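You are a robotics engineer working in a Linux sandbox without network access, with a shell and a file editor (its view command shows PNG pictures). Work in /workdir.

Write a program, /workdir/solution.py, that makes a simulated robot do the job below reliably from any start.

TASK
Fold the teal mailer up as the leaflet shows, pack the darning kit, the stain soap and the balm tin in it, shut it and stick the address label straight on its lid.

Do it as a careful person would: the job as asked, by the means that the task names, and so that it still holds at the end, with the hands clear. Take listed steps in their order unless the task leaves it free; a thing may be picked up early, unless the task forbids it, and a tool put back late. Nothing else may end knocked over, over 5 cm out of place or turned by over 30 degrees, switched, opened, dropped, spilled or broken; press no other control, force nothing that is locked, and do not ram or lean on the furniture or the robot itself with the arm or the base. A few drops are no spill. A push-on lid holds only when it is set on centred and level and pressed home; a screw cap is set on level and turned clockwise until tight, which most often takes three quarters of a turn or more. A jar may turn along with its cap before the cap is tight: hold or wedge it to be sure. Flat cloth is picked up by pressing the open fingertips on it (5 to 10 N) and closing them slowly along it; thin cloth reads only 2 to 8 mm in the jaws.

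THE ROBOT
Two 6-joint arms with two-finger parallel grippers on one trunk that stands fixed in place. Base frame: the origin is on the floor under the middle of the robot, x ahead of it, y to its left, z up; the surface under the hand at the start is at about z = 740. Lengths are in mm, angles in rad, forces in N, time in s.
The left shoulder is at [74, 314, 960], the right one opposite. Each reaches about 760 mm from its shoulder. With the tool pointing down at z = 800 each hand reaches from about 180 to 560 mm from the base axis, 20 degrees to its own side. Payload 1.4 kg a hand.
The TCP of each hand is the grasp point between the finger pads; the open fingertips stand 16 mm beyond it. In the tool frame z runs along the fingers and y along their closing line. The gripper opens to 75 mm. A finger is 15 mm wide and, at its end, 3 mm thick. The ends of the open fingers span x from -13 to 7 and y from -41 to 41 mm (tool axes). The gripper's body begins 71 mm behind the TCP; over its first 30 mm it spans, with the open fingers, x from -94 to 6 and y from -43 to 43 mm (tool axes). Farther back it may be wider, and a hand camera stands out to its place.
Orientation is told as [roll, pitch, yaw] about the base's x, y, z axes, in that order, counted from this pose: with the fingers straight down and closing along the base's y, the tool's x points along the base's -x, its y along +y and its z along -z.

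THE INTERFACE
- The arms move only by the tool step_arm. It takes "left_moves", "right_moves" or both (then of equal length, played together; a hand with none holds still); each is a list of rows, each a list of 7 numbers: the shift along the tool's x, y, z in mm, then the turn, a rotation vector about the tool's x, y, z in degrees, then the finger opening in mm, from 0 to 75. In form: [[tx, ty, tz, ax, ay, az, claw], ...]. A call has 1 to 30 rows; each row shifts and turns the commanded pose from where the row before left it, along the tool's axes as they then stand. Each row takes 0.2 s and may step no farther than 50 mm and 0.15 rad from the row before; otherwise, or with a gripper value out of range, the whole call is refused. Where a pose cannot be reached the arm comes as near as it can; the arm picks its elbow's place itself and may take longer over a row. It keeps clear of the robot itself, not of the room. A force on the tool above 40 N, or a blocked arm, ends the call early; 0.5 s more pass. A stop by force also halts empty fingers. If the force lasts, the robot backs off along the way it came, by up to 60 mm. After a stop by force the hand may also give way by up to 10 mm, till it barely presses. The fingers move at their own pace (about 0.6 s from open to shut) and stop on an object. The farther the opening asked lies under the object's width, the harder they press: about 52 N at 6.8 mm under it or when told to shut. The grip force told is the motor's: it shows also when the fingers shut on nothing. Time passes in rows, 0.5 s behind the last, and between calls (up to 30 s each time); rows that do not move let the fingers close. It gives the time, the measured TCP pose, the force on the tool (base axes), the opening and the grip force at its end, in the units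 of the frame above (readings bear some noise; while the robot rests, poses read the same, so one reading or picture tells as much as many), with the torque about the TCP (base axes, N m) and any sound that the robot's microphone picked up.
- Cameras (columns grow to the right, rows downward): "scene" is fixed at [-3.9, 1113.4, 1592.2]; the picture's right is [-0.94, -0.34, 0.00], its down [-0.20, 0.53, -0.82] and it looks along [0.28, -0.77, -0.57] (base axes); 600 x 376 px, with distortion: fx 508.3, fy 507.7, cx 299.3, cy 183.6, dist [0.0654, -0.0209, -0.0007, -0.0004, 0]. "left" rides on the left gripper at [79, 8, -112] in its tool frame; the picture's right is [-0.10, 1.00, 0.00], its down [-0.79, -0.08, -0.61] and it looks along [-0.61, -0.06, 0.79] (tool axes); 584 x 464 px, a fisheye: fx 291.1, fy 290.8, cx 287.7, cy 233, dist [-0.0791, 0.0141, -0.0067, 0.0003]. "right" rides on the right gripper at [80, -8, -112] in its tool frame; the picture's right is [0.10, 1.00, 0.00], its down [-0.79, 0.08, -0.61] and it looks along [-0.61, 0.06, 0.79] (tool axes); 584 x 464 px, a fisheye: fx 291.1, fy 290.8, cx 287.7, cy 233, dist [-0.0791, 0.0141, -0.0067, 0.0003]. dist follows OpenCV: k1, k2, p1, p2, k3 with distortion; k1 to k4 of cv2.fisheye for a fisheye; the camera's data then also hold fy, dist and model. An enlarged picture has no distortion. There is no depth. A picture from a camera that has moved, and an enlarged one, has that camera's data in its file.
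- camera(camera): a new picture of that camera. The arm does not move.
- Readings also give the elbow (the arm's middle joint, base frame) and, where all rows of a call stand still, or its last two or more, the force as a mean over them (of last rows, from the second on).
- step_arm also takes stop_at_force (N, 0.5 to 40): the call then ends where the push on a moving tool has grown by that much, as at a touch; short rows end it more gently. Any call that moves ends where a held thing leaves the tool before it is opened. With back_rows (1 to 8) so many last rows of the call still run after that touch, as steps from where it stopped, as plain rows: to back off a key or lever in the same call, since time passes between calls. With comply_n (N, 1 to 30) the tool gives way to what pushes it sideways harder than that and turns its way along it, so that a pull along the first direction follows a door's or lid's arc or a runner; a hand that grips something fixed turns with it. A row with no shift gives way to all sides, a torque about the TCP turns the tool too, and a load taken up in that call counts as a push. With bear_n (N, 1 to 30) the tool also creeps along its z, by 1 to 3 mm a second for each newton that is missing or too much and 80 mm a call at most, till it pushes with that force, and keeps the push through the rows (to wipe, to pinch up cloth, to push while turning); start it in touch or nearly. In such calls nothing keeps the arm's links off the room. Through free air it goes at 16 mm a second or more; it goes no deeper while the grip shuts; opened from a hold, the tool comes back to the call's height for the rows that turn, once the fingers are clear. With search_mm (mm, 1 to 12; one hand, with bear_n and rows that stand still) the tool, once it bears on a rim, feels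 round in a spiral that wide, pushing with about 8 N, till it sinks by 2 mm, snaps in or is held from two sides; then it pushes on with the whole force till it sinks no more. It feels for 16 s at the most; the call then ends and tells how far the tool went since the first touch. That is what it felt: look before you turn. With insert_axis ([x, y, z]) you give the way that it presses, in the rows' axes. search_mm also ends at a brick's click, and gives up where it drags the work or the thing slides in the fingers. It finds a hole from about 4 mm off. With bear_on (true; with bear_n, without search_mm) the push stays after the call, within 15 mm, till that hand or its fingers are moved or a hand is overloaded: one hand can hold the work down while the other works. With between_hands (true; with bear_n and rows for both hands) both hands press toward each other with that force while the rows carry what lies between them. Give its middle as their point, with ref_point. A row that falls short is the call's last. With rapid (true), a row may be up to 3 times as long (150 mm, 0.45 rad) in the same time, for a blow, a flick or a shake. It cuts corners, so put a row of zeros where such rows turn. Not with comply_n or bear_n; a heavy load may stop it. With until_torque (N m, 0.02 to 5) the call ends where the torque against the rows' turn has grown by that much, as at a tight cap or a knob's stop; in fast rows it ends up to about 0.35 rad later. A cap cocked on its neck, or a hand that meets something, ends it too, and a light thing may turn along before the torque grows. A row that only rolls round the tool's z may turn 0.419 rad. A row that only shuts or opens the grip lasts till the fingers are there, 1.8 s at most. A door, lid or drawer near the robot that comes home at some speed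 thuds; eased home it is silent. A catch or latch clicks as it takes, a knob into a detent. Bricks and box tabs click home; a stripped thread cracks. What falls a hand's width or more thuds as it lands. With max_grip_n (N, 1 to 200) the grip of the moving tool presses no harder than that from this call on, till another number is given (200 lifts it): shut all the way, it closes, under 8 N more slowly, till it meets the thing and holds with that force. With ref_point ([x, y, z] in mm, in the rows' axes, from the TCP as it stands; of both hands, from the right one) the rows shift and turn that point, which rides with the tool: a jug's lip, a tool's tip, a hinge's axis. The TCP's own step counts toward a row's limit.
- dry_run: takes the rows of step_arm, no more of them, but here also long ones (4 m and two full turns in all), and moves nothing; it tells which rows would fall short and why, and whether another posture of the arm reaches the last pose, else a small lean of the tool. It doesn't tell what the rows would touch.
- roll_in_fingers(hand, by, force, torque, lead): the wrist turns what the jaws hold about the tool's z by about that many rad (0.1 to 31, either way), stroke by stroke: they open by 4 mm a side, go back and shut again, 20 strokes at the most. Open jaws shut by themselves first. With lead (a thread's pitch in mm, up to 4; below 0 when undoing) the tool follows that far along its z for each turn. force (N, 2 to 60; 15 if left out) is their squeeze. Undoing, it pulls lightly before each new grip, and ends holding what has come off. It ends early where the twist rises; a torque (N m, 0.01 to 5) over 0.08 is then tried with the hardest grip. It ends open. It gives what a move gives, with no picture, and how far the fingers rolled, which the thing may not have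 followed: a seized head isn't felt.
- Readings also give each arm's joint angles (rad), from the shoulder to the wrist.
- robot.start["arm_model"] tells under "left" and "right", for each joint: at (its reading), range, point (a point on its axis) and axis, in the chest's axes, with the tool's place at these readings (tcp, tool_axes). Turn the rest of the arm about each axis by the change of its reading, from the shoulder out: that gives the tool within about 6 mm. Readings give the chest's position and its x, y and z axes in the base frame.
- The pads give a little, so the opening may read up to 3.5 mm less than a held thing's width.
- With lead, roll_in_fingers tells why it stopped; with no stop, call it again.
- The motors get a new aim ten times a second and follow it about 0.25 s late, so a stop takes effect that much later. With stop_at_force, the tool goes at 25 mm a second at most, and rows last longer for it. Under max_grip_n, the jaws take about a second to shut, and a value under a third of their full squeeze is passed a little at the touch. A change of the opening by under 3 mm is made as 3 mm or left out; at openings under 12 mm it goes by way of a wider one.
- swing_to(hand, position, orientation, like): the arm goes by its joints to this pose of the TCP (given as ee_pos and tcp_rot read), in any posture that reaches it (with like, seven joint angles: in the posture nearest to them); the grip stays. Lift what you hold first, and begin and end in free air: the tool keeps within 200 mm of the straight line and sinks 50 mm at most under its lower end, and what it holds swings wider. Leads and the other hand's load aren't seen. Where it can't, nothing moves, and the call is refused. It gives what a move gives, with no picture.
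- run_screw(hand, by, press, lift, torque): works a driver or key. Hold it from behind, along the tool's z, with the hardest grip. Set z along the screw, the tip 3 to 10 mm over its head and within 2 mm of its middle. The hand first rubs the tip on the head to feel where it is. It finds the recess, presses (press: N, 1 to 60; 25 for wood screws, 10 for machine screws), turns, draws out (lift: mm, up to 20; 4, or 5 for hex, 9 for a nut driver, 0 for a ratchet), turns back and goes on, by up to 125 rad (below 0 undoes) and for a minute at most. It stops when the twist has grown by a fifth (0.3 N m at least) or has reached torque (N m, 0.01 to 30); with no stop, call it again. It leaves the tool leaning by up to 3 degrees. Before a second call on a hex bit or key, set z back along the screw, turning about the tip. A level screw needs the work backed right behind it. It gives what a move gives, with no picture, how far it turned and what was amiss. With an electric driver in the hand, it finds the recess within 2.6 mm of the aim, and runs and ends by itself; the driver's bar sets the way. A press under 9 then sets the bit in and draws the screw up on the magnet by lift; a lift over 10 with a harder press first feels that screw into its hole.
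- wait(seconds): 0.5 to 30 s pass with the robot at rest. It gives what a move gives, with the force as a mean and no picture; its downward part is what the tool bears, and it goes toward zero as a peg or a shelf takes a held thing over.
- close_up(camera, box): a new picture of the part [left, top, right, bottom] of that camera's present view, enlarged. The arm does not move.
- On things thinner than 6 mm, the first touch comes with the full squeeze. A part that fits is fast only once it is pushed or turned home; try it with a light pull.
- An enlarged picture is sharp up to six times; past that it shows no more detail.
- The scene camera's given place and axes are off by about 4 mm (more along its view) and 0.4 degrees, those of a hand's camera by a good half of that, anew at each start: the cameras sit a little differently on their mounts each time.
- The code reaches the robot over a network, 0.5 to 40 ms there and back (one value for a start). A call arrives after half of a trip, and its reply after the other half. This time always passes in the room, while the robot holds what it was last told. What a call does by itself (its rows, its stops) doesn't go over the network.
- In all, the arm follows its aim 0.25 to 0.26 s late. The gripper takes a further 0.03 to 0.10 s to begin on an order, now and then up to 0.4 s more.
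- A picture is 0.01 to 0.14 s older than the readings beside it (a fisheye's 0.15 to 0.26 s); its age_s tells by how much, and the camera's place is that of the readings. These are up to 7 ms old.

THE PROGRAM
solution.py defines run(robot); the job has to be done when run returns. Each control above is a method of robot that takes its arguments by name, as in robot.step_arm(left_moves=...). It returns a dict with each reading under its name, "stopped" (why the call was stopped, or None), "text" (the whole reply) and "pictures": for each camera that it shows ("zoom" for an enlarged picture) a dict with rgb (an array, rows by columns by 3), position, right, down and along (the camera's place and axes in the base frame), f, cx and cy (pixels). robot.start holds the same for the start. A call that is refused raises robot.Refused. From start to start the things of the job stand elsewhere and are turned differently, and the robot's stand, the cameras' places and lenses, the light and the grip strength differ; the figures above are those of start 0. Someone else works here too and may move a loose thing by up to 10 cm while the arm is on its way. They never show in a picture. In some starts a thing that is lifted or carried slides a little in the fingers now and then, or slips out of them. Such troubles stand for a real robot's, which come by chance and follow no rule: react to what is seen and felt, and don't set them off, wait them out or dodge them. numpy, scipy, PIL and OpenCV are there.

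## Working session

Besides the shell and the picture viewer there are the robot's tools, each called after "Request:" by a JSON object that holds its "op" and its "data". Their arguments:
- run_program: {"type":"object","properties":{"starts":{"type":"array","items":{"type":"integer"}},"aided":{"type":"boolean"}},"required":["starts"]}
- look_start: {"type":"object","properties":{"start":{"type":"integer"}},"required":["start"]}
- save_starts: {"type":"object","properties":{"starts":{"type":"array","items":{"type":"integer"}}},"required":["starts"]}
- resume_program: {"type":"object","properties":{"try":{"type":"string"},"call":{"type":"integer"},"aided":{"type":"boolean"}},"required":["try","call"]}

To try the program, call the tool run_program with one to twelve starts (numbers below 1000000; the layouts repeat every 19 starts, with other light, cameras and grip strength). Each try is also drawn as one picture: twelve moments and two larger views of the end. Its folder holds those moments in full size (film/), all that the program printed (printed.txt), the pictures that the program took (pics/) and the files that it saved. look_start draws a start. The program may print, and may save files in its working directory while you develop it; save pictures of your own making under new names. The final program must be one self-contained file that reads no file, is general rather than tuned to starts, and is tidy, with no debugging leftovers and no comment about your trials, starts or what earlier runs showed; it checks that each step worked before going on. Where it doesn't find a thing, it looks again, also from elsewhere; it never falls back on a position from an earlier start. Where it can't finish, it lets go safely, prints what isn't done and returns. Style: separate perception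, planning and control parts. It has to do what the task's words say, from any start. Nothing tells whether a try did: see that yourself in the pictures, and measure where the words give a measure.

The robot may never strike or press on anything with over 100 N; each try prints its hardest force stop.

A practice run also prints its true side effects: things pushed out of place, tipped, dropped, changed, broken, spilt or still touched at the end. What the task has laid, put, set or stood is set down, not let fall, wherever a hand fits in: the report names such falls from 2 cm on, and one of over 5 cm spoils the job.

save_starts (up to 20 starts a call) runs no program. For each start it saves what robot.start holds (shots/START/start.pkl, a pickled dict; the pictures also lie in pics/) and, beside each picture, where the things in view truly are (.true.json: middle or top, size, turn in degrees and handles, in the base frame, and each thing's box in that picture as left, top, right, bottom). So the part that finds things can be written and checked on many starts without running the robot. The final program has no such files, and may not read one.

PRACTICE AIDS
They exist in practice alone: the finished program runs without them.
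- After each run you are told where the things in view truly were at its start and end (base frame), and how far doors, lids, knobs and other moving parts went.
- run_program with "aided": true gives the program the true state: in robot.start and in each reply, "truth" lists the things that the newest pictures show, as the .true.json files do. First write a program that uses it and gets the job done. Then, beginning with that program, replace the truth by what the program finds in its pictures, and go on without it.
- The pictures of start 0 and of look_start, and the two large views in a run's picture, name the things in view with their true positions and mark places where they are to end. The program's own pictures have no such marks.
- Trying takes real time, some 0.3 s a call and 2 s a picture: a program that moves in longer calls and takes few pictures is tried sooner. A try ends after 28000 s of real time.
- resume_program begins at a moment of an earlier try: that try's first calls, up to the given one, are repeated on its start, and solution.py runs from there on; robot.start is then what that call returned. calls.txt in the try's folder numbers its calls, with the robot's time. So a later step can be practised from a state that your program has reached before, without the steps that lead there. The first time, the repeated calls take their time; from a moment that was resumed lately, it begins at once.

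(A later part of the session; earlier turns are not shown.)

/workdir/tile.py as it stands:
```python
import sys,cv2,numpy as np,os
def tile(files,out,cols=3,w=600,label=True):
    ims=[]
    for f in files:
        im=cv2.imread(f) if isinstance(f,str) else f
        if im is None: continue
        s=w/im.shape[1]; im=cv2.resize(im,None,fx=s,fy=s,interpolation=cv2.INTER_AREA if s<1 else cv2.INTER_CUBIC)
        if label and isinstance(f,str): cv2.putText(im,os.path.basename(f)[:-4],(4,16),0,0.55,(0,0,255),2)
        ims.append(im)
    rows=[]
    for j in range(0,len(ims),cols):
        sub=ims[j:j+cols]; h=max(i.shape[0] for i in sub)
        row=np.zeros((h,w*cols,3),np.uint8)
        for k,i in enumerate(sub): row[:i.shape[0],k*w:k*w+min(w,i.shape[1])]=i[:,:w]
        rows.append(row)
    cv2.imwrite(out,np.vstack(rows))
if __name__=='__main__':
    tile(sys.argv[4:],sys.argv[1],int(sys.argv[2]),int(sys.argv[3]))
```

Request:
{"op": "run_program", "data": {"starts": [144,145,146,147,148,149]}}

```text
start 144: the program ran to its end; ended at 887 s after 418 calls; force stops 0; side effects: none; picture: runs/156_start144/film.png
truly, at the start (base frame, mm): teal mailer middle [428.0, -69.0, 741.0], turned -76.0 degrees; darning kit middle [644.0, 237.0, 748.0], turned -69.0 degrees; teal mailer inside top [432.0, -68.0, 743.0], turned -76.0 degrees; stain soap middle [404.0, 330.0, 748.0], turned 71.0 degrees; balm tin middle [552.0, 347.0, 748.0], turned -132.0 degrees; address label middle [348.0, -375.0, 815.0], turned -108.0 degrees; teal mailer left inner wall middle [376.0, 137.0, 741.0], turned to 0.0 degrees (shut 90.0, open 0.0); teal mailer left wall top middle [385.0, 101.0, 741.0], turned to 0.0 degrees (shut 90.0, open 0.0); teal mailer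 left front ear middle [303.0, 32.0, 741.0], turned to -0.0 degrees (shut 90.0, open 0.0); teal mailer left outer wall middle [394.0, 65.0, 741.0], turned to 0.0 degrees (shut 90.0, open 0.0); teal mailer front wall middle [333.0, -93.0, 741.0], turned to 0.0 degrees (shut 90.0, open 0.0); teal mailer left back ear middle [490.0, 80.0, 741.0], turned to 0.0 degrees (shut 90.0, open 0.0); teal mailer right front ear middle [366.0, -217.0, 741.0], turned to -0.0 degrees (shut 90.0, open 0.0); teal mailer right outer wall middle [462.0, -202.0, 741.0], turned to 0.0 degrees (shut 90.0, open 0.0); teal mailer back wall middle [523.0, -45.0, 741.0], turned to -0.0 degrees (shut 90.0, open 0.0); teal mailer left lid wing middle [589.0, 93.0, 741.0], turned to 0.0 degrees (shut 90.0, open 0.0)
truly, at the end (base frame, mm): teal mailer middle [393.0, 25.0, 741.0], turned -91.0 degrees; darning kit middle [394.0, 73.0, 751.0], turned -5.0 degrees; teal mailer inside top [397.0, 25.0, 743.0], turned -91.0 degrees; stain soap middle [392.0, -25.0, 751.0], turned 2.0 degrees; address label middle [394.0, 25.0, 809.0], turned -90.0 degrees; label feeder middle [384.0, -387.0, 777.0], turned -108.0 degrees; teal mailer left wall top middle [394.0, 125.0, 809.0], turned to 91.6 degrees (shut 90.0, open 0.0); teal mailer left front ear middle [358.0, 126.0, 775.0], turned to 89.6 degrees (shut 90.0, open 0.0); teal mailer left outer wall middle [394.0, 129.0, 776.0], turned to 89.6 degrees (shut 90.0, open 0.0); teal mailer left inner wall middle [394.0, 122.0, 776.0], turned to 87.8 degrees (shut 90.0, open 0.0); teal mailer left lid wing middle [394.0, 112.0, 782.0], turned to 102.5 degrees (shut 90.0, open 0.0); teal mailer left back ear middle [428.0, 125.0, 774.0], turned to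 89.6 degrees (shut 90.0, open 0.0); teal mailer right wall top middle [392.0, -75.0, 810.0], turned to 89.9 degrees (shut 90.0, open 0.0); teal mailer right front ear middle [356.0, -74.0, 775.0], turned to 89.6 degrees (shut 90.0, open 0.0); teal mailer right outer wall middle [392.0, -78.0, 776.0], turned to 89.6 degrees (shut 90.0, open 0.0); teal mailer right inner wall middle [392.0, -71.0, 776.0], turned to 89.5 degrees (shut 90.0, open 0.0)
truly, parts that move: teal mailer left inner wall turns from 90 (shut) to 0 (open) degrees: 0 at the start, 0 to 111.2 on the way, 87.8 at the end; teal mailer left wall top turns from 90 (shut) to 0 (open) degrees: 0 at the start, 0 to 97.7 on the way, 91.6 at the end; teal mailer left front ear turns from 90 (shut) to 0 (open) degrees: -0 at the start, -0 to 155.3 on the way, 89.6 at the end; teal mailer left outer wall turns from 90 (shut) to 0 (open) degrees: 0 at the start, -0.2 to 90.4 on the way, 89.6 at the end; teal mailer front wall turns from 90 (shut) to 0 (open) degrees: 0 at the start, 0 to 90.2 on the way, 89.3 at the end; teal mailer left back ear turns from 90 (shut) to 0 (open) degrees: 0 at the start, -76.7 to 149.8 on the way, 89.6 at the end; teal mailer right front ear turns from 90 (shut) to 0 (open) degrees: -0 at the start, -0 to 147.6 on the way, 89.6 at the end; teal mailer right outer wall turns from 90 (shut) to 0 (open) degrees: 0 at the start, -2.2 to 90.4 on the way, 89.6 at the end
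The mailer is folded, packed, shut and labelled.

start 145: the program ran to its end; ended at 891 s after 424 calls; force stops 0; side effects: none; picture: runs/156_start145/film.png
truly, at the start (base frame, mm): teal mailer middle [419.0, -77.0, 741.0], turned -69.0 degrees; darning kit middle [585.0, 331.0, 748.0], turned 175.0 degrees; teal mailer inside top [423.0, -76.0, 743.0], turned -69.0 degrees; stain soap middle [426.0, 310.0, 748.0], turned -90.0 degrees; balm tin middle [607.0, 203.0, 748.0], turned 22.0 degrees; address label middle [493.0, -417.0, 815.0], turned -93.0 degrees; teal mailer front wall middle [328.0, -112.0, 741.0], turned to 0.0 degrees (shut 90.0, open 0.0); teal mailer right front ear middle [374.0, -232.0, 741.0], turned to -0.0 degrees (shut 90.0, open 0.0); teal mailer left front ear middle [283.0, 9.0, 741.0], turned to -0.0 degrees (shut 90.0, open 0.0); teal mailer right outer wall middle [468.0, -206.0, 741.0], turned to 0.0 degrees (shut 90.0, open 0.0); teal mailer left outer wall middle [370.0, 51.0, 741.0], turned to 0.0 degrees (shut 90.0, open 0.0); teal mailer right wall top middle [481.0, -241.0, 741.0], turned to 0.0 degrees (shut 90.0, open 0.0); teal mailer back wall middle [511.0, -42.0, 741.0], turned to -0.0 degrees (shut 90.0, open 0.0); teal mailer left wall top middle [357.0, 86.0, 741.0], turned to 0.0 degrees (shut 90.0, open 0.0); teal mailer right inner wall middle [494.0, -275.0, 741.0], turned to 0.0 degrees (shut 90.0, open 0.0); teal mailer right back ear middle [555.0, -163.0, 741.0], turned to 0.0 degrees (shut 90.0, open 0.0)
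truly, at the end (base frame, mm): teal mailer middle [391.0, 18.0, 741.0], turned -93.0 degrees; balm tin middle [396.0, 16.0, 751.0], turned -5.0 degrees; address label middle [392.0, 17.0, 809.0], turned -92.0 degrees; label feeder middle [530.0, -419.0, 777.0], turned -93.0 degrees; teal mailer left wall top middle [396.0, 118.0, 809.0], turned to 91.6 degrees (shut 90.0, open 0.0); teal mailer left outer wall middle [396.0, 121.0, 776.0], turned to 89.6 degrees (shut 90.0, open 0.0); teal mailer left inner wall middle [396.0, 114.0, 776.0], turned to 87.8 degrees (shut 90.0, open 0.0); teal mailer left lid wing middle [396.0, 104.0, 782.0], turned to 102.5 degrees (shut 90.0, open 0.0); teal mailer left back ear middle [431.0, 116.0, 774.0], turned to 89.6 degrees (shut 90.0, open 0.0); teal mailer right wall top middle [386.0, -82.0, 809.0], turned to 92.5 degrees (shut 90.0, open 0.0); teal mailer right front ear middle [351.0, -81.0, 775.0], turned to 89.6 degrees (shut 90.0, open 0.0); teal mailer right outer wall middle [386.0, -86.0, 776.0], turned to 89.6 degrees (shut 90.0, open 0.0); teal mailer right inner wall middle [386.0, -79.0, 776.0], turned to 86.9 degrees (shut 90.0, open 0.0); teal mailer right lid wing middle [388.0, -68.0, 782.0], turned to 103.2 degrees (shut 90.0, open 0.0); teal mailer right back ear middle [421.0, -84.0, 774.0], turned to 89.6 degrees (shut 90.0, open 0.0); teal mailer front wall middle [327.0, 21.0, 775.0], turned to 89.4 degrees (shut 90.0, open 0.0)
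truly, parts that move: teal mailer front wall turns from 90 (shut) to 0 (open) degrees: 0 at the start, 0 to 90.3 on the way, 89.4 at the end; teal mailer right front ear turns from 90 (shut) to 0 (open) degrees: -0 at the start, -0 to 152.1 on the way, 89.6 at the end; teal mailer left front ear turns from 90 (shut) to 0 (open) degrees: -0 at the start, -0 to 147.5 on the way, 89.6 at the end; teal mailer right outer wall turns from 90 (shut) to 0 (open) degrees: 0 at the start, -1.1 to 90.4 on the way, 89.6 at the end; teal mailer left outer wall turns from 90 (shut) to 0 (open) degrees: 0 at the start, -0.2 to 90.4 on the way, 89.6 at the end; teal mailer right wall top turns from 90 (shut) to 0 (open) degrees: 0 at the start, 0 to 97.6 on the way, 92.5 at the end; teal mailer back wall turns from 90 (shut) to 0 (open) degrees: -0 at the start, -0 to 161.7 on the way, 90.8 at the end; teal mailer left wall top turns from 90 (shut) to 0 (open) degrees: 0 at the start, 0 to 97.7 on the way, 91.6 at the end
The mailer is folded, packed, shut and labelled.

start 146: the program ran to its end; ended at 904 s after 431 calls; force stops 0; side effects: none; picture: runs/156_start146/film.png
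truly, at the start (base frame, mm): teal mailer middle [304.0, -39.0, 741.0], turned -105.0 degrees; darning kit middle [235.0, 346.0, 748.0], turned -147.0 degrees; teal mailer inside top [308.0, -40.0, 743.0], turned -105.0 degrees; stain soap middle [244.0, 216.0, 748.0], turned 119.0 degrees; balm tin middle [462.0, 290.0, 748.0], turned 47.0 degrees; address label middle [476.0, -380.0, 815.0], turned -122.0 degrees; teal mailer left inner wall middle [360.0, 165.0, 741.0], turned to 0.0 degrees (shut 90.0, open 0.0); teal mailer right outer wall middle [268.0, -171.0, 741.0], turned to 0.0 degrees (shut 90.0, open 0.0); teal mailer back wall middle [399.0, -65.0, 741.0], turned to -0.0 degrees (shut 90.0, open 0.0); teal mailer right back ear middle [364.0, -188.0, 741.0], turned to 0.0 degrees (shut 90.0, open 0.0); teal mailer left wall top middle [350.0, 130.0, 741.0], turned to 0.0 degrees (shut 90.0, open 0.0); teal mailer right wall top middle [258.0, -208.0, 741.0], turned to 0.0 degrees (shut 90.0, open 0.0); teal mailer left outer wall middle [340.0, 94.0, 741.0], turned to 0.0 degrees (shut 90.0, open 0.0); teal mailer front wall middle [210.0, -13.0, 741.0], turned to 0.0 degrees (shut 90.0, open 0.0); teal mailer left front ear middle [245.0, 111.0, 741.0], turned to -0.0 degrees (shut 90.0, open 0.0); teal mailer right front ear middle [177.0, -138.0, 741.0], turned to -0.0 degrees (shut 90.0, open 0.0)
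truly, at the end (base frame, mm): teal mailer middle [399.0, 21.0, 741.0], turned -92.0 degrees; darning kit middle [402.0, 73.0, 751.0], turned 176.0 degrees; teal mailer inside top [403.0, 21.0, 743.0], turned -92.0 degrees; stain soap middle [395.0, -27.0, 751.0], turned 178.0 degrees; balm tin middle [405.0, 20.0, 751.0], turned -28.0 degrees; address label middle [402.0, 19.0, 809.0], turned -92.0 degrees; label feeder middle [509.0, -400.0, 777.0], turned -121.0 degrees; teal mailer left wall top middle [402.0, 122.0, 809.0], turned to 92.0 degrees (shut 90.0, open 0.0); teal mailer left front ear middle [366.0, 123.0, 775.0], turned to 89.6 degrees (shut 90.0, open 0.0); teal mailer left outer wall middle [402.0, 125.0, 776.0], turned to 89.6 degrees (shut 90.0, open 0.0); teal mailer left inner wall middle [401.0, 118.0, 776.0], turned to 87.4 degrees (shut 90.0, open 0.0); teal mailer left lid wing middle [402.0, 108.0, 782.0], turned to 102.5 degrees (shut 90.0, open 0.0); teal mailer left back ear middle [436.0, 121.0, 774.0], turned to 89.6 degrees (shut 90.0, open 0.0); teal mailer right wall top middle [396.0, -79.0, 809.0], turned to 93.1 degrees (shut 90.0, open 0.0); teal mailer right front ear middle [360.0, -78.0, 775.0], turned to 89.6 degrees (shut 90.0, open 0.0); teal mailer right outer wall middle [396.0, -82.0, 776.0], turned to 89.6 degrees (shut 90.0, open 0.0)
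truly, parts that move: teal mailer left inner wall turns from 90 (shut) to 0 (open) degrees: 0 at the start, 0 to 111.1 on the way, 87.4 at the end; teal mailer right outer wall turns from 90 (shut) to 0 (open) degrees: 0 at the start, -2.7 to 90.3 on the way, 89.6 at the end; teal mailer back wall turns from 90 (shut) to 0 (open) degrees: -0 at the start, -0 to 161.9 on the way, 91 at the end; teal mailer right back ear turns from 90 (shut) to 0 (open) degrees: 0 at the start, -77.3 to 163.3 on the way, 89.6 at the end; teal mailer left wall top turns from 90 (shut) to 0 (open) degrees: 0 at the start, 0 to 98 on the way, 92 at the end; teal mailer right wall top turns from 90 (shut) to 0 (open) degrees: 0 at the start, 0 to 98 on the way, 93.1 at the end; teal mailer left outer wall turns from 90 (shut) to 0 (open) degrees: 0 at the start, -0.2 to 90.4 on the way, 89.6 at the end; teal mailer front wall turns from 90 (shut) to 0 (open) degrees: 0 at the start, 0 to 89.5 on the way, 89.3 at the end
The mailer is folded, packed, shut and labelled.

start 147: the program ran to its end; ended at 887 s after 425 calls; force stops 0; side effects: none; picture: runs/156_start147/film.png
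truly, at the start (base frame, mm): teal mailer middle [366.0, -116.0, 741.0], turned -62.0 degrees; darning kit middle [303.0, 264.0, 748.0], turned -96.0 degrees; teal mailer inside top [370.0, -115.0, 743.0], turned -62.0 degrees; stain soap middle [410.0, 381.0, 748.0], turned -126.0 degrees; balm tin middle [480.0, 233.0, 748.0], turned 23.0 degrees; address label middle [358.0, -486.0, 815.0], turned -115.0 degrees; teal mailer front wall middle [280.0, -162.0, 741.0], turned to 0.0 degrees (shut 90.0, open 0.0); teal mailer right outer wall middle [430.0, -238.0, 741.0], turned to 0.0 degrees (shut 90.0, open 0.0); teal mailer right front ear middle [340.0, -275.0, 741.0], turned to -0.0 degrees (shut 90.0, open 0.0); teal mailer right wall top middle [448.0, -271.0, 741.0], turned to 0.0 degrees (shut 90.0, open 0.0); teal mailer back wall middle [453.0, -71.0, 741.0], turned to -0.0 degrees (shut 90.0, open 0.0); teal mailer right back ear middle [512.0, -186.0, 741.0], turned to 0.0 degrees (shut 90.0, open 0.0); teal mailer right inner wall middle [465.0, -304.0, 741.0], turned to 0.0 degrees (shut 90.0, open 0.0); teal mailer left inner wall middle [268.0, 71.0, 741.0], turned to 0.0 degrees (shut 90.0, open 0.0); teal mailer left front ear middle [221.0, -47.0, 741.0], turned to -0.0 degrees (shut 90.0, open 0.0); teal mailer left outer wall middle [303.0, 5.0, 741.0], turned to 0.0 degrees (shut 90.0, open 0.0)
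truly, at the end (base frame, mm): teal mailer middle [405.0, 36.0, 741.0], turned -96.0 degrees; darning kit middle [409.0, 88.0, 751.0], turned 171.0 degrees; teal mailer inside top [409.0, 36.0, 743.0], turned -96.0 degrees; balm tin middle [408.0, 36.0, 751.0], turned -58.0 degrees; address label middle [403.0, 35.0, 809.0], turned -95.0 degrees; label feeder middle [392.0, -502.0, 777.0], turned -115.0 degrees; teal mailer left wall top middle [416.0, 136.0, 809.0], turned to 92.1 degrees (shut 90.0, open 0.0); teal mailer left front ear middle [380.0, 139.0, 775.0], turned to 89.6 degrees (shut 90.0, open 0.0); teal mailer left outer wall middle [416.0, 139.0, 776.0], turned to 89.6 degrees (shut 90.0, open 0.0); teal mailer left inner wall middle [415.0, 132.0, 776.0], turned to 87.3 degrees (shut 90.0, open 0.0); teal mailer left lid wing middle [415.0, 122.0, 782.0], turned to 102.4 degrees (shut 90.0, open 0.0); teal mailer left back ear middle [450.0, 132.0, 774.0], turned to 89.6 degrees (shut 90.0, open 0.0); teal mailer right wall top middle [395.0, -64.0, 809.0], turned to 91.4 degrees (shut 90.0, open 0.0); teal mailer right front ear middle [359.0, -60.0, 775.0], turned to 89.6 degrees (shut 90.0, open 0.0); teal mailer right outer wall middle [394.0, -67.0, 776.0], turned to 89.6 degrees (shut 90.0, open 0.0); teal mailer front wall middle [341.0, 43.0, 775.0], turned to 89.3 degrees (shut 90.0, open 0.0)
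truly, parts that move: teal mailer front wall turns from 90 (shut) to 0 (open) degrees: 0 at the start, 0 to 89.7 on the way, 89.3 at the end; teal mailer right outer wall turns from 90 (shut) to 0 (open) degrees: 0 at the start, 0 to 90.4 on the way, 89.6 at the end; teal mailer right front ear turns from 90 (shut) to 0 (open) degrees: -0 at the start, -0 to 150.4 on the way, 89.6 at the end; teal mailer right wall top turns from 90 (shut) to 0 (open) degrees: 0 at the start, 0 to 97.6 on the way, 91.4 at the end; teal mailer back wall turns from 90 (shut) to 0 (open) degrees: -0 at the start, -0 to 161.7 on the way, 91 at the end; teal mailer right back ear turns from 90 (shut) to 0 (open) degrees: 0 at the start, -76.7 to 161 on the way, 89.6 at the end; teal mailer right inner wall turns from 90 (shut) to 0 (open) degrees: 0 at the start, 0 to 107.5 on the way, 88 at the end; teal mailer left inner wall turns from 90 (shut) to 0 (open) degrees: 0 at the start, 0 to 111 on the way, 87.3 at the end
The mailer is folded, packed, shut and labelled.

start 148: the program ran to its end; ended at 888 s after 417 calls; force stops 0; side effects: none; picture: runs/156_start148/film.png
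truly, at the start (base frame, mm): teal mailer middle [394.0, -38.0, 741.0], turned -81.0 degrees; darning kit middle [384.0, 327.0, 748.0], turned 134.0 degrees; teal mailer inside top [398.0, -37.0, 743.0], turned -81.0 degrees; stain soap middle [509.0, 183.0, 748.0], turned -41.0 degrees; balm tin middle [555.0, 292.0, 748.0], turned 54.0 degrees; address label middle [356.0, -415.0, 815.0], turned -113.0 degrees; teal mailer front wall middle [297.0, -54.0, 741.0], turned to 0.0 degrees (shut 90.0, open 0.0); teal mailer right front ear middle [319.0, -181.0, 741.0], turned to -0.0 degrees (shut 90.0, open 0.0); teal mailer right outer wall middle [416.0, -174.0, 741.0], turned to 0.0 degrees (shut 90.0, open 0.0); teal mailer left front ear middle [278.0, 74.0, 741.0], turned to -0.0 degrees (shut 90.0, open 0.0); teal mailer right wall top middle [422.0, -211.0, 741.0], turned to 0.0 degrees (shut 90.0, open 0.0); teal mailer back wall middle [491.0, -22.0, 741.0], turned to -0.0 degrees (shut 90.0, open 0.0); teal mailer left outer wall middle [372.0, 98.0, 741.0], turned to 0.0 degrees (shut 90.0, open 0.0); teal mailer right inner wall middle [428.0, -247.0, 741.0], turned to 0.0 degrees (shut 90.0, open 0.0); teal mailer right back ear middle [510.0, -149.0, 741.0], turned to 0.0 degrees (shut 90.0, open 0.0); teal mailer left wall top middle [366.0, 135.0, 741.0], turned to 0.0 degrees (shut 90.0, open 0.0)
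truly, at the end (base frame, mm): teal mailer middle [405.0, 30.0, 741.0], turned -94.0 degrees; teal mailer inside top [409.0, 30.0, 743.0], turned -94.0 degrees; stain soap middle [398.0, -15.0, 751.0], turned -4.0 degrees; balm tin middle [407.0, 31.0, 751.0], turned -21.0 degrees; address label middle [405.0, 30.0, 809.0], turned -93.0 degrees; label feeder middle [391.0, -430.0, 777.0], turned -113.0 degrees; teal mailer left wall top middle [411.0, 130.0, 809.0], turned to 92.6 degrees (shut 90.0, open 0.0); teal mailer left front ear middle [376.0, 132.0, 775.0], turned to 89.6 degrees (shut 90.0, open 0.0); teal mailer left outer wall middle [411.0, 133.0, 776.0], turned to 89.6 degrees (shut 90.0, open 0.0); teal mailer left inner wall middle [411.0, 126.0, 776.0], turned to 86.8 degrees (shut 90.0, open 0.0); teal mailer left lid wing middle [411.0, 116.0, 782.0], turned to 102.5 degrees (shut 90.0, open 0.0); teal mailer left back ear middle [446.0, 127.0, 774.0], turned to 89.6 degrees (shut 90.0, open 0.0); teal mailer right wall top middle [398.0, -70.0, 809.0], turned to 92.2 degrees (shut 90.0, open 0.0); teal mailer right front ear middle [363.0, -68.0, 775.0], turned to 89.6 degrees (shut 90.0, open 0.0); teal mailer right outer wall middle [398.0, -73.0, 776.0], turned to 89.6 degrees (shut 90.0, open 0.0); teal mailer right inner wall middle [398.0, -66.0, 776.0], turned to 87.2 degrees (shut 90.0, open 0.0)
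truly, parts that move: teal mailer front wall turns from 90 (shut) to 0 (open) degrees: 0 at the start, 0 to 90.5 on the way, 89.3 at the end; teal mailer right front ear turns from 90 (shut) to 0 (open) degrees: -0 at the start, -0 to 147 on the way, 89.6 at the end; teal mailer right outer wall turns from 90 (shut) to 0 (open) degrees: 0 at the start, -3.1 to 90.4 on the way, 89.6 at the end; teal mailer left front ear turns from 90 (shut) to 0 (open) degrees: -0 at the start, -0 to 155.6 on the way, 89.6 at the end; teal mailer right wall top turns from 90 (shut) to 0 (open) degrees: 0 at the start, 0 to 97.8 on the way, 92.2 at the end; teal mailer back wall turns from 90 (shut) to 0 (open) degrees: -0 at the start, -0 to 161.9 on the way, 91 at the end; teal mailer left outer wall turns from 90 (shut) to 0 (open) degrees: 0 at the start, -0.1 to 90.4 on the way, 89.6 at the end; teal mailer right inner wall turns from 90 (shut) to 0 (open) degrees: 0 at the start, 0 to 103.4 on the way, 87.2 at the end
The mailer is folded, packed, shut and labelled.

start 149: the program ran to its end; ended at 888 s after 412 calls; force stops 0; side effects: none; picture: runs/156_start149/film.png
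truly, at the start (base frame, mm): teal mailer middle [356.0, 133.0, 741.0], turned -109.0 degrees; darning kit middle [411.0, 521.0, 748.0], turned 152.0 degrees; teal mailer inside top [359.0, 131.0, 743.0], turned -109.0 degrees; stain soap middle [674.0, 274.0, 748.0], turned 107.0 degrees; balm tin middle [299.0, 516.0, 748.0], turned 19.0 degrees; address label middle [558.0, -208.0, 815.0], turned -82.0 degrees; teal mailer right outer wall middle [310.0, 3.0, 741.0], turned to 0.0 degrees (shut 90.0, open 0.0); teal mailer right wall top middle [297.0, -32.0, 741.0], turned to 0.0 degrees (shut 90.0, open 0.0); teal mailer right front ear middle [221.0, 43.0, 741.0], turned to -0.0 degrees (shut 90.0, open 0.0); teal mailer right inner wall middle [285.0, -67.0, 741.0], turned to 0.0 degrees (shut 90.0, open 0.0); teal mailer right back ear middle [404.0, -21.0, 741.0], turned to 0.0 degrees (shut 90.0, open 0.0); teal mailer front wall middle [263.0, 165.0, 741.0], turned to 0.0 degrees (shut 90.0, open 0.0); teal mailer left front ear middle [307.0, 286.0, 741.0], turned to -0.0 degrees (shut 90.0, open 0.0); teal mailer left wall top middle [414.0, 297.0, 741.0], turned to 0.0 degrees (shut 90.0, open 0.0); teal mailer left outer wall middle [401.0, 262.0, 741.0], turned to 0.0 degrees (shut 90.0, open 0.0); teal mailer left inner wall middle [426.0, 332.0, 741.0], turned to 0.0 degrees (shut 90.0, open 0.0)
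truly, at the end (base frame, mm): teal mailer middle [385.0, 20.0, 741.0], turned -91.0 degrees; stain soap middle [386.0, -27.0, 751.0], turned -176.0 degrees; address label middle [385.0, 19.0, 809.0], turned -90.0 degrees; teal mailer left wall top middle [386.0, 120.0, 809.0], turned to 91.9 degrees (shut 90.0, open 0.0); teal mailer left front ear middle [351.0, 121.0, 775.0], turned to 89.6 degrees (shut 90.0, open 0.0); teal mailer left outer wall middle [386.0, 124.0, 776.0], turned to 89.6 degrees (shut 90.0, open 0.0); teal mailer left inner wall middle [386.0, 117.0, 776.0], turned to 87.5 degrees (shut 90.0, open 0.0); teal mailer left lid wing middle [387.0, 107.0, 782.0], turned to 102.4 degrees (shut 90.0, open 0.0); teal mailer left back ear middle [421.0, 120.0, 774.0], turned to 89.6 degrees (shut 90.0, open 0.0); teal mailer right wall top middle [384.0, -80.0, 809.0], turned to 91.5 degrees (shut 90.0, open 0.0); teal mailer right front ear middle [349.0, -80.0, 775.0], turned to 89.6 degrees (shut 90.0, open 0.0); teal mailer right outer wall middle [384.0, -83.0, 776.0], turned to 89.6 degrees (shut 90.0, open 0.0); teal mailer right inner wall middle [384.0, -76.0, 776.0], turned to 87.9 degrees (shut 90.0, open 0.0); teal mailer right lid wing middle [385.0, -66.0, 782.0], turned to 103.2 degrees (shut 90.0, open 0.0); teal mailer lid middle [386.0, 20.0, 807.0], turned to 91.1 degrees (shut 90.0, open 0.0); teal mailer front wall middle [321.0, 21.0, 775.0], turned to 89.4 degrees (shut 90.0, open 0.0)
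truly, parts that move: teal mailer right outer wall turns from 90 (shut) to 0 (open) degrees: 0 at the start, -1.6 to 90.3 on the way, 89.6 at the end; teal mailer right wall top turns from 90 (shut) to 0 (open) degrees: 0 at the start, 0 to 97.8 on the way, 91.5 at the end; teal mailer right front ear turns from 90 (shut) to 0 (open) degrees: -0 at the start, -0 to 152.9 on the way, 89.6 at the end; teal mailer right inner wall turns from 90 (shut) to 0 (open) degrees: 0 at the start, 0 to 111.8 on the way, 87.9 at the end; teal mailer right back ear turns from 90 (shut) to 0 (open) degrees: 0 at the start, -77 to 150 on the way, 89.6 at the end; teal mailer front wall turns from 90 (shut) to 0 (open) degrees: 0 at the start, 0 to 89.5 on the way, 89.4 at the end; teal mailer left front ear turns from 90 (shut) to 0 (open) degrees: -0 at the start, -0 to 152.7 on the way, 89.6 at the end; teal mailer left wall top turns from 90 (shut) to 0 (open) degrees: 0 at the start, 0 to 97.7 on the way, 91.9 at the end
The mailer is folded, packed, shut and labelled.
```

```bash
cd /workdir && python3 check.py 156 && cp /tmp/check.png /tmp/check156.png
```

```text
(no output)
```

View /tmp/check156.png

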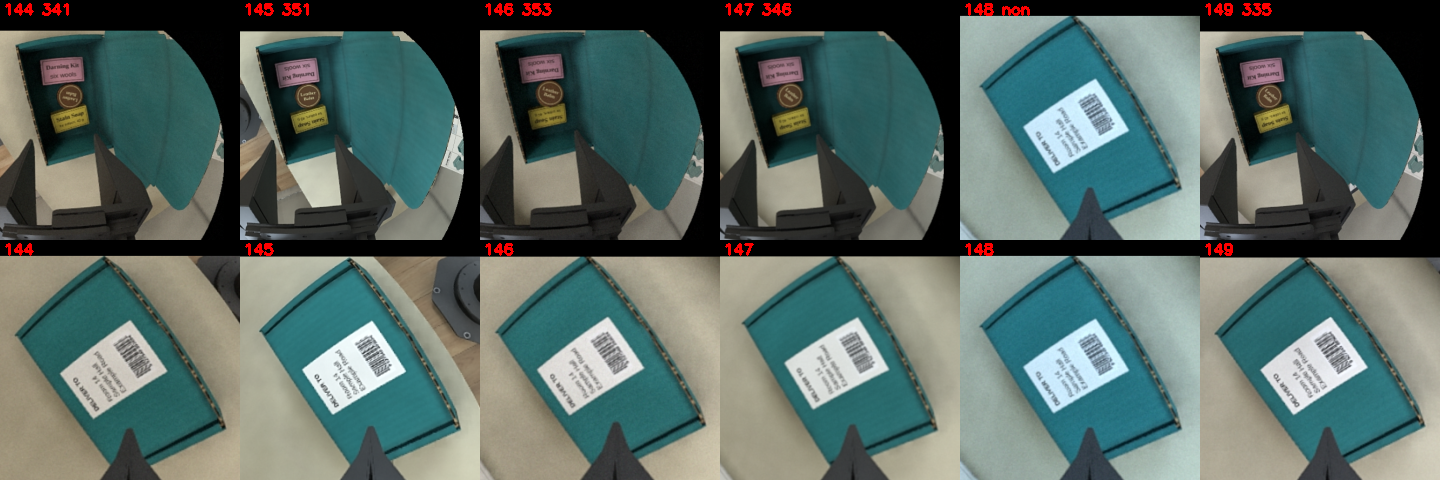

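```bash
cd /workdir && f=$(ls runs/156_start148/pics/*_left.png | awk -F/ '{n=substr($NF,1,3)+0; if (n>=318 && n<=352) print}' | tail -4); python3 tile.py /tmp/t148.png 4 360 $f
```

```text
(no output)
```

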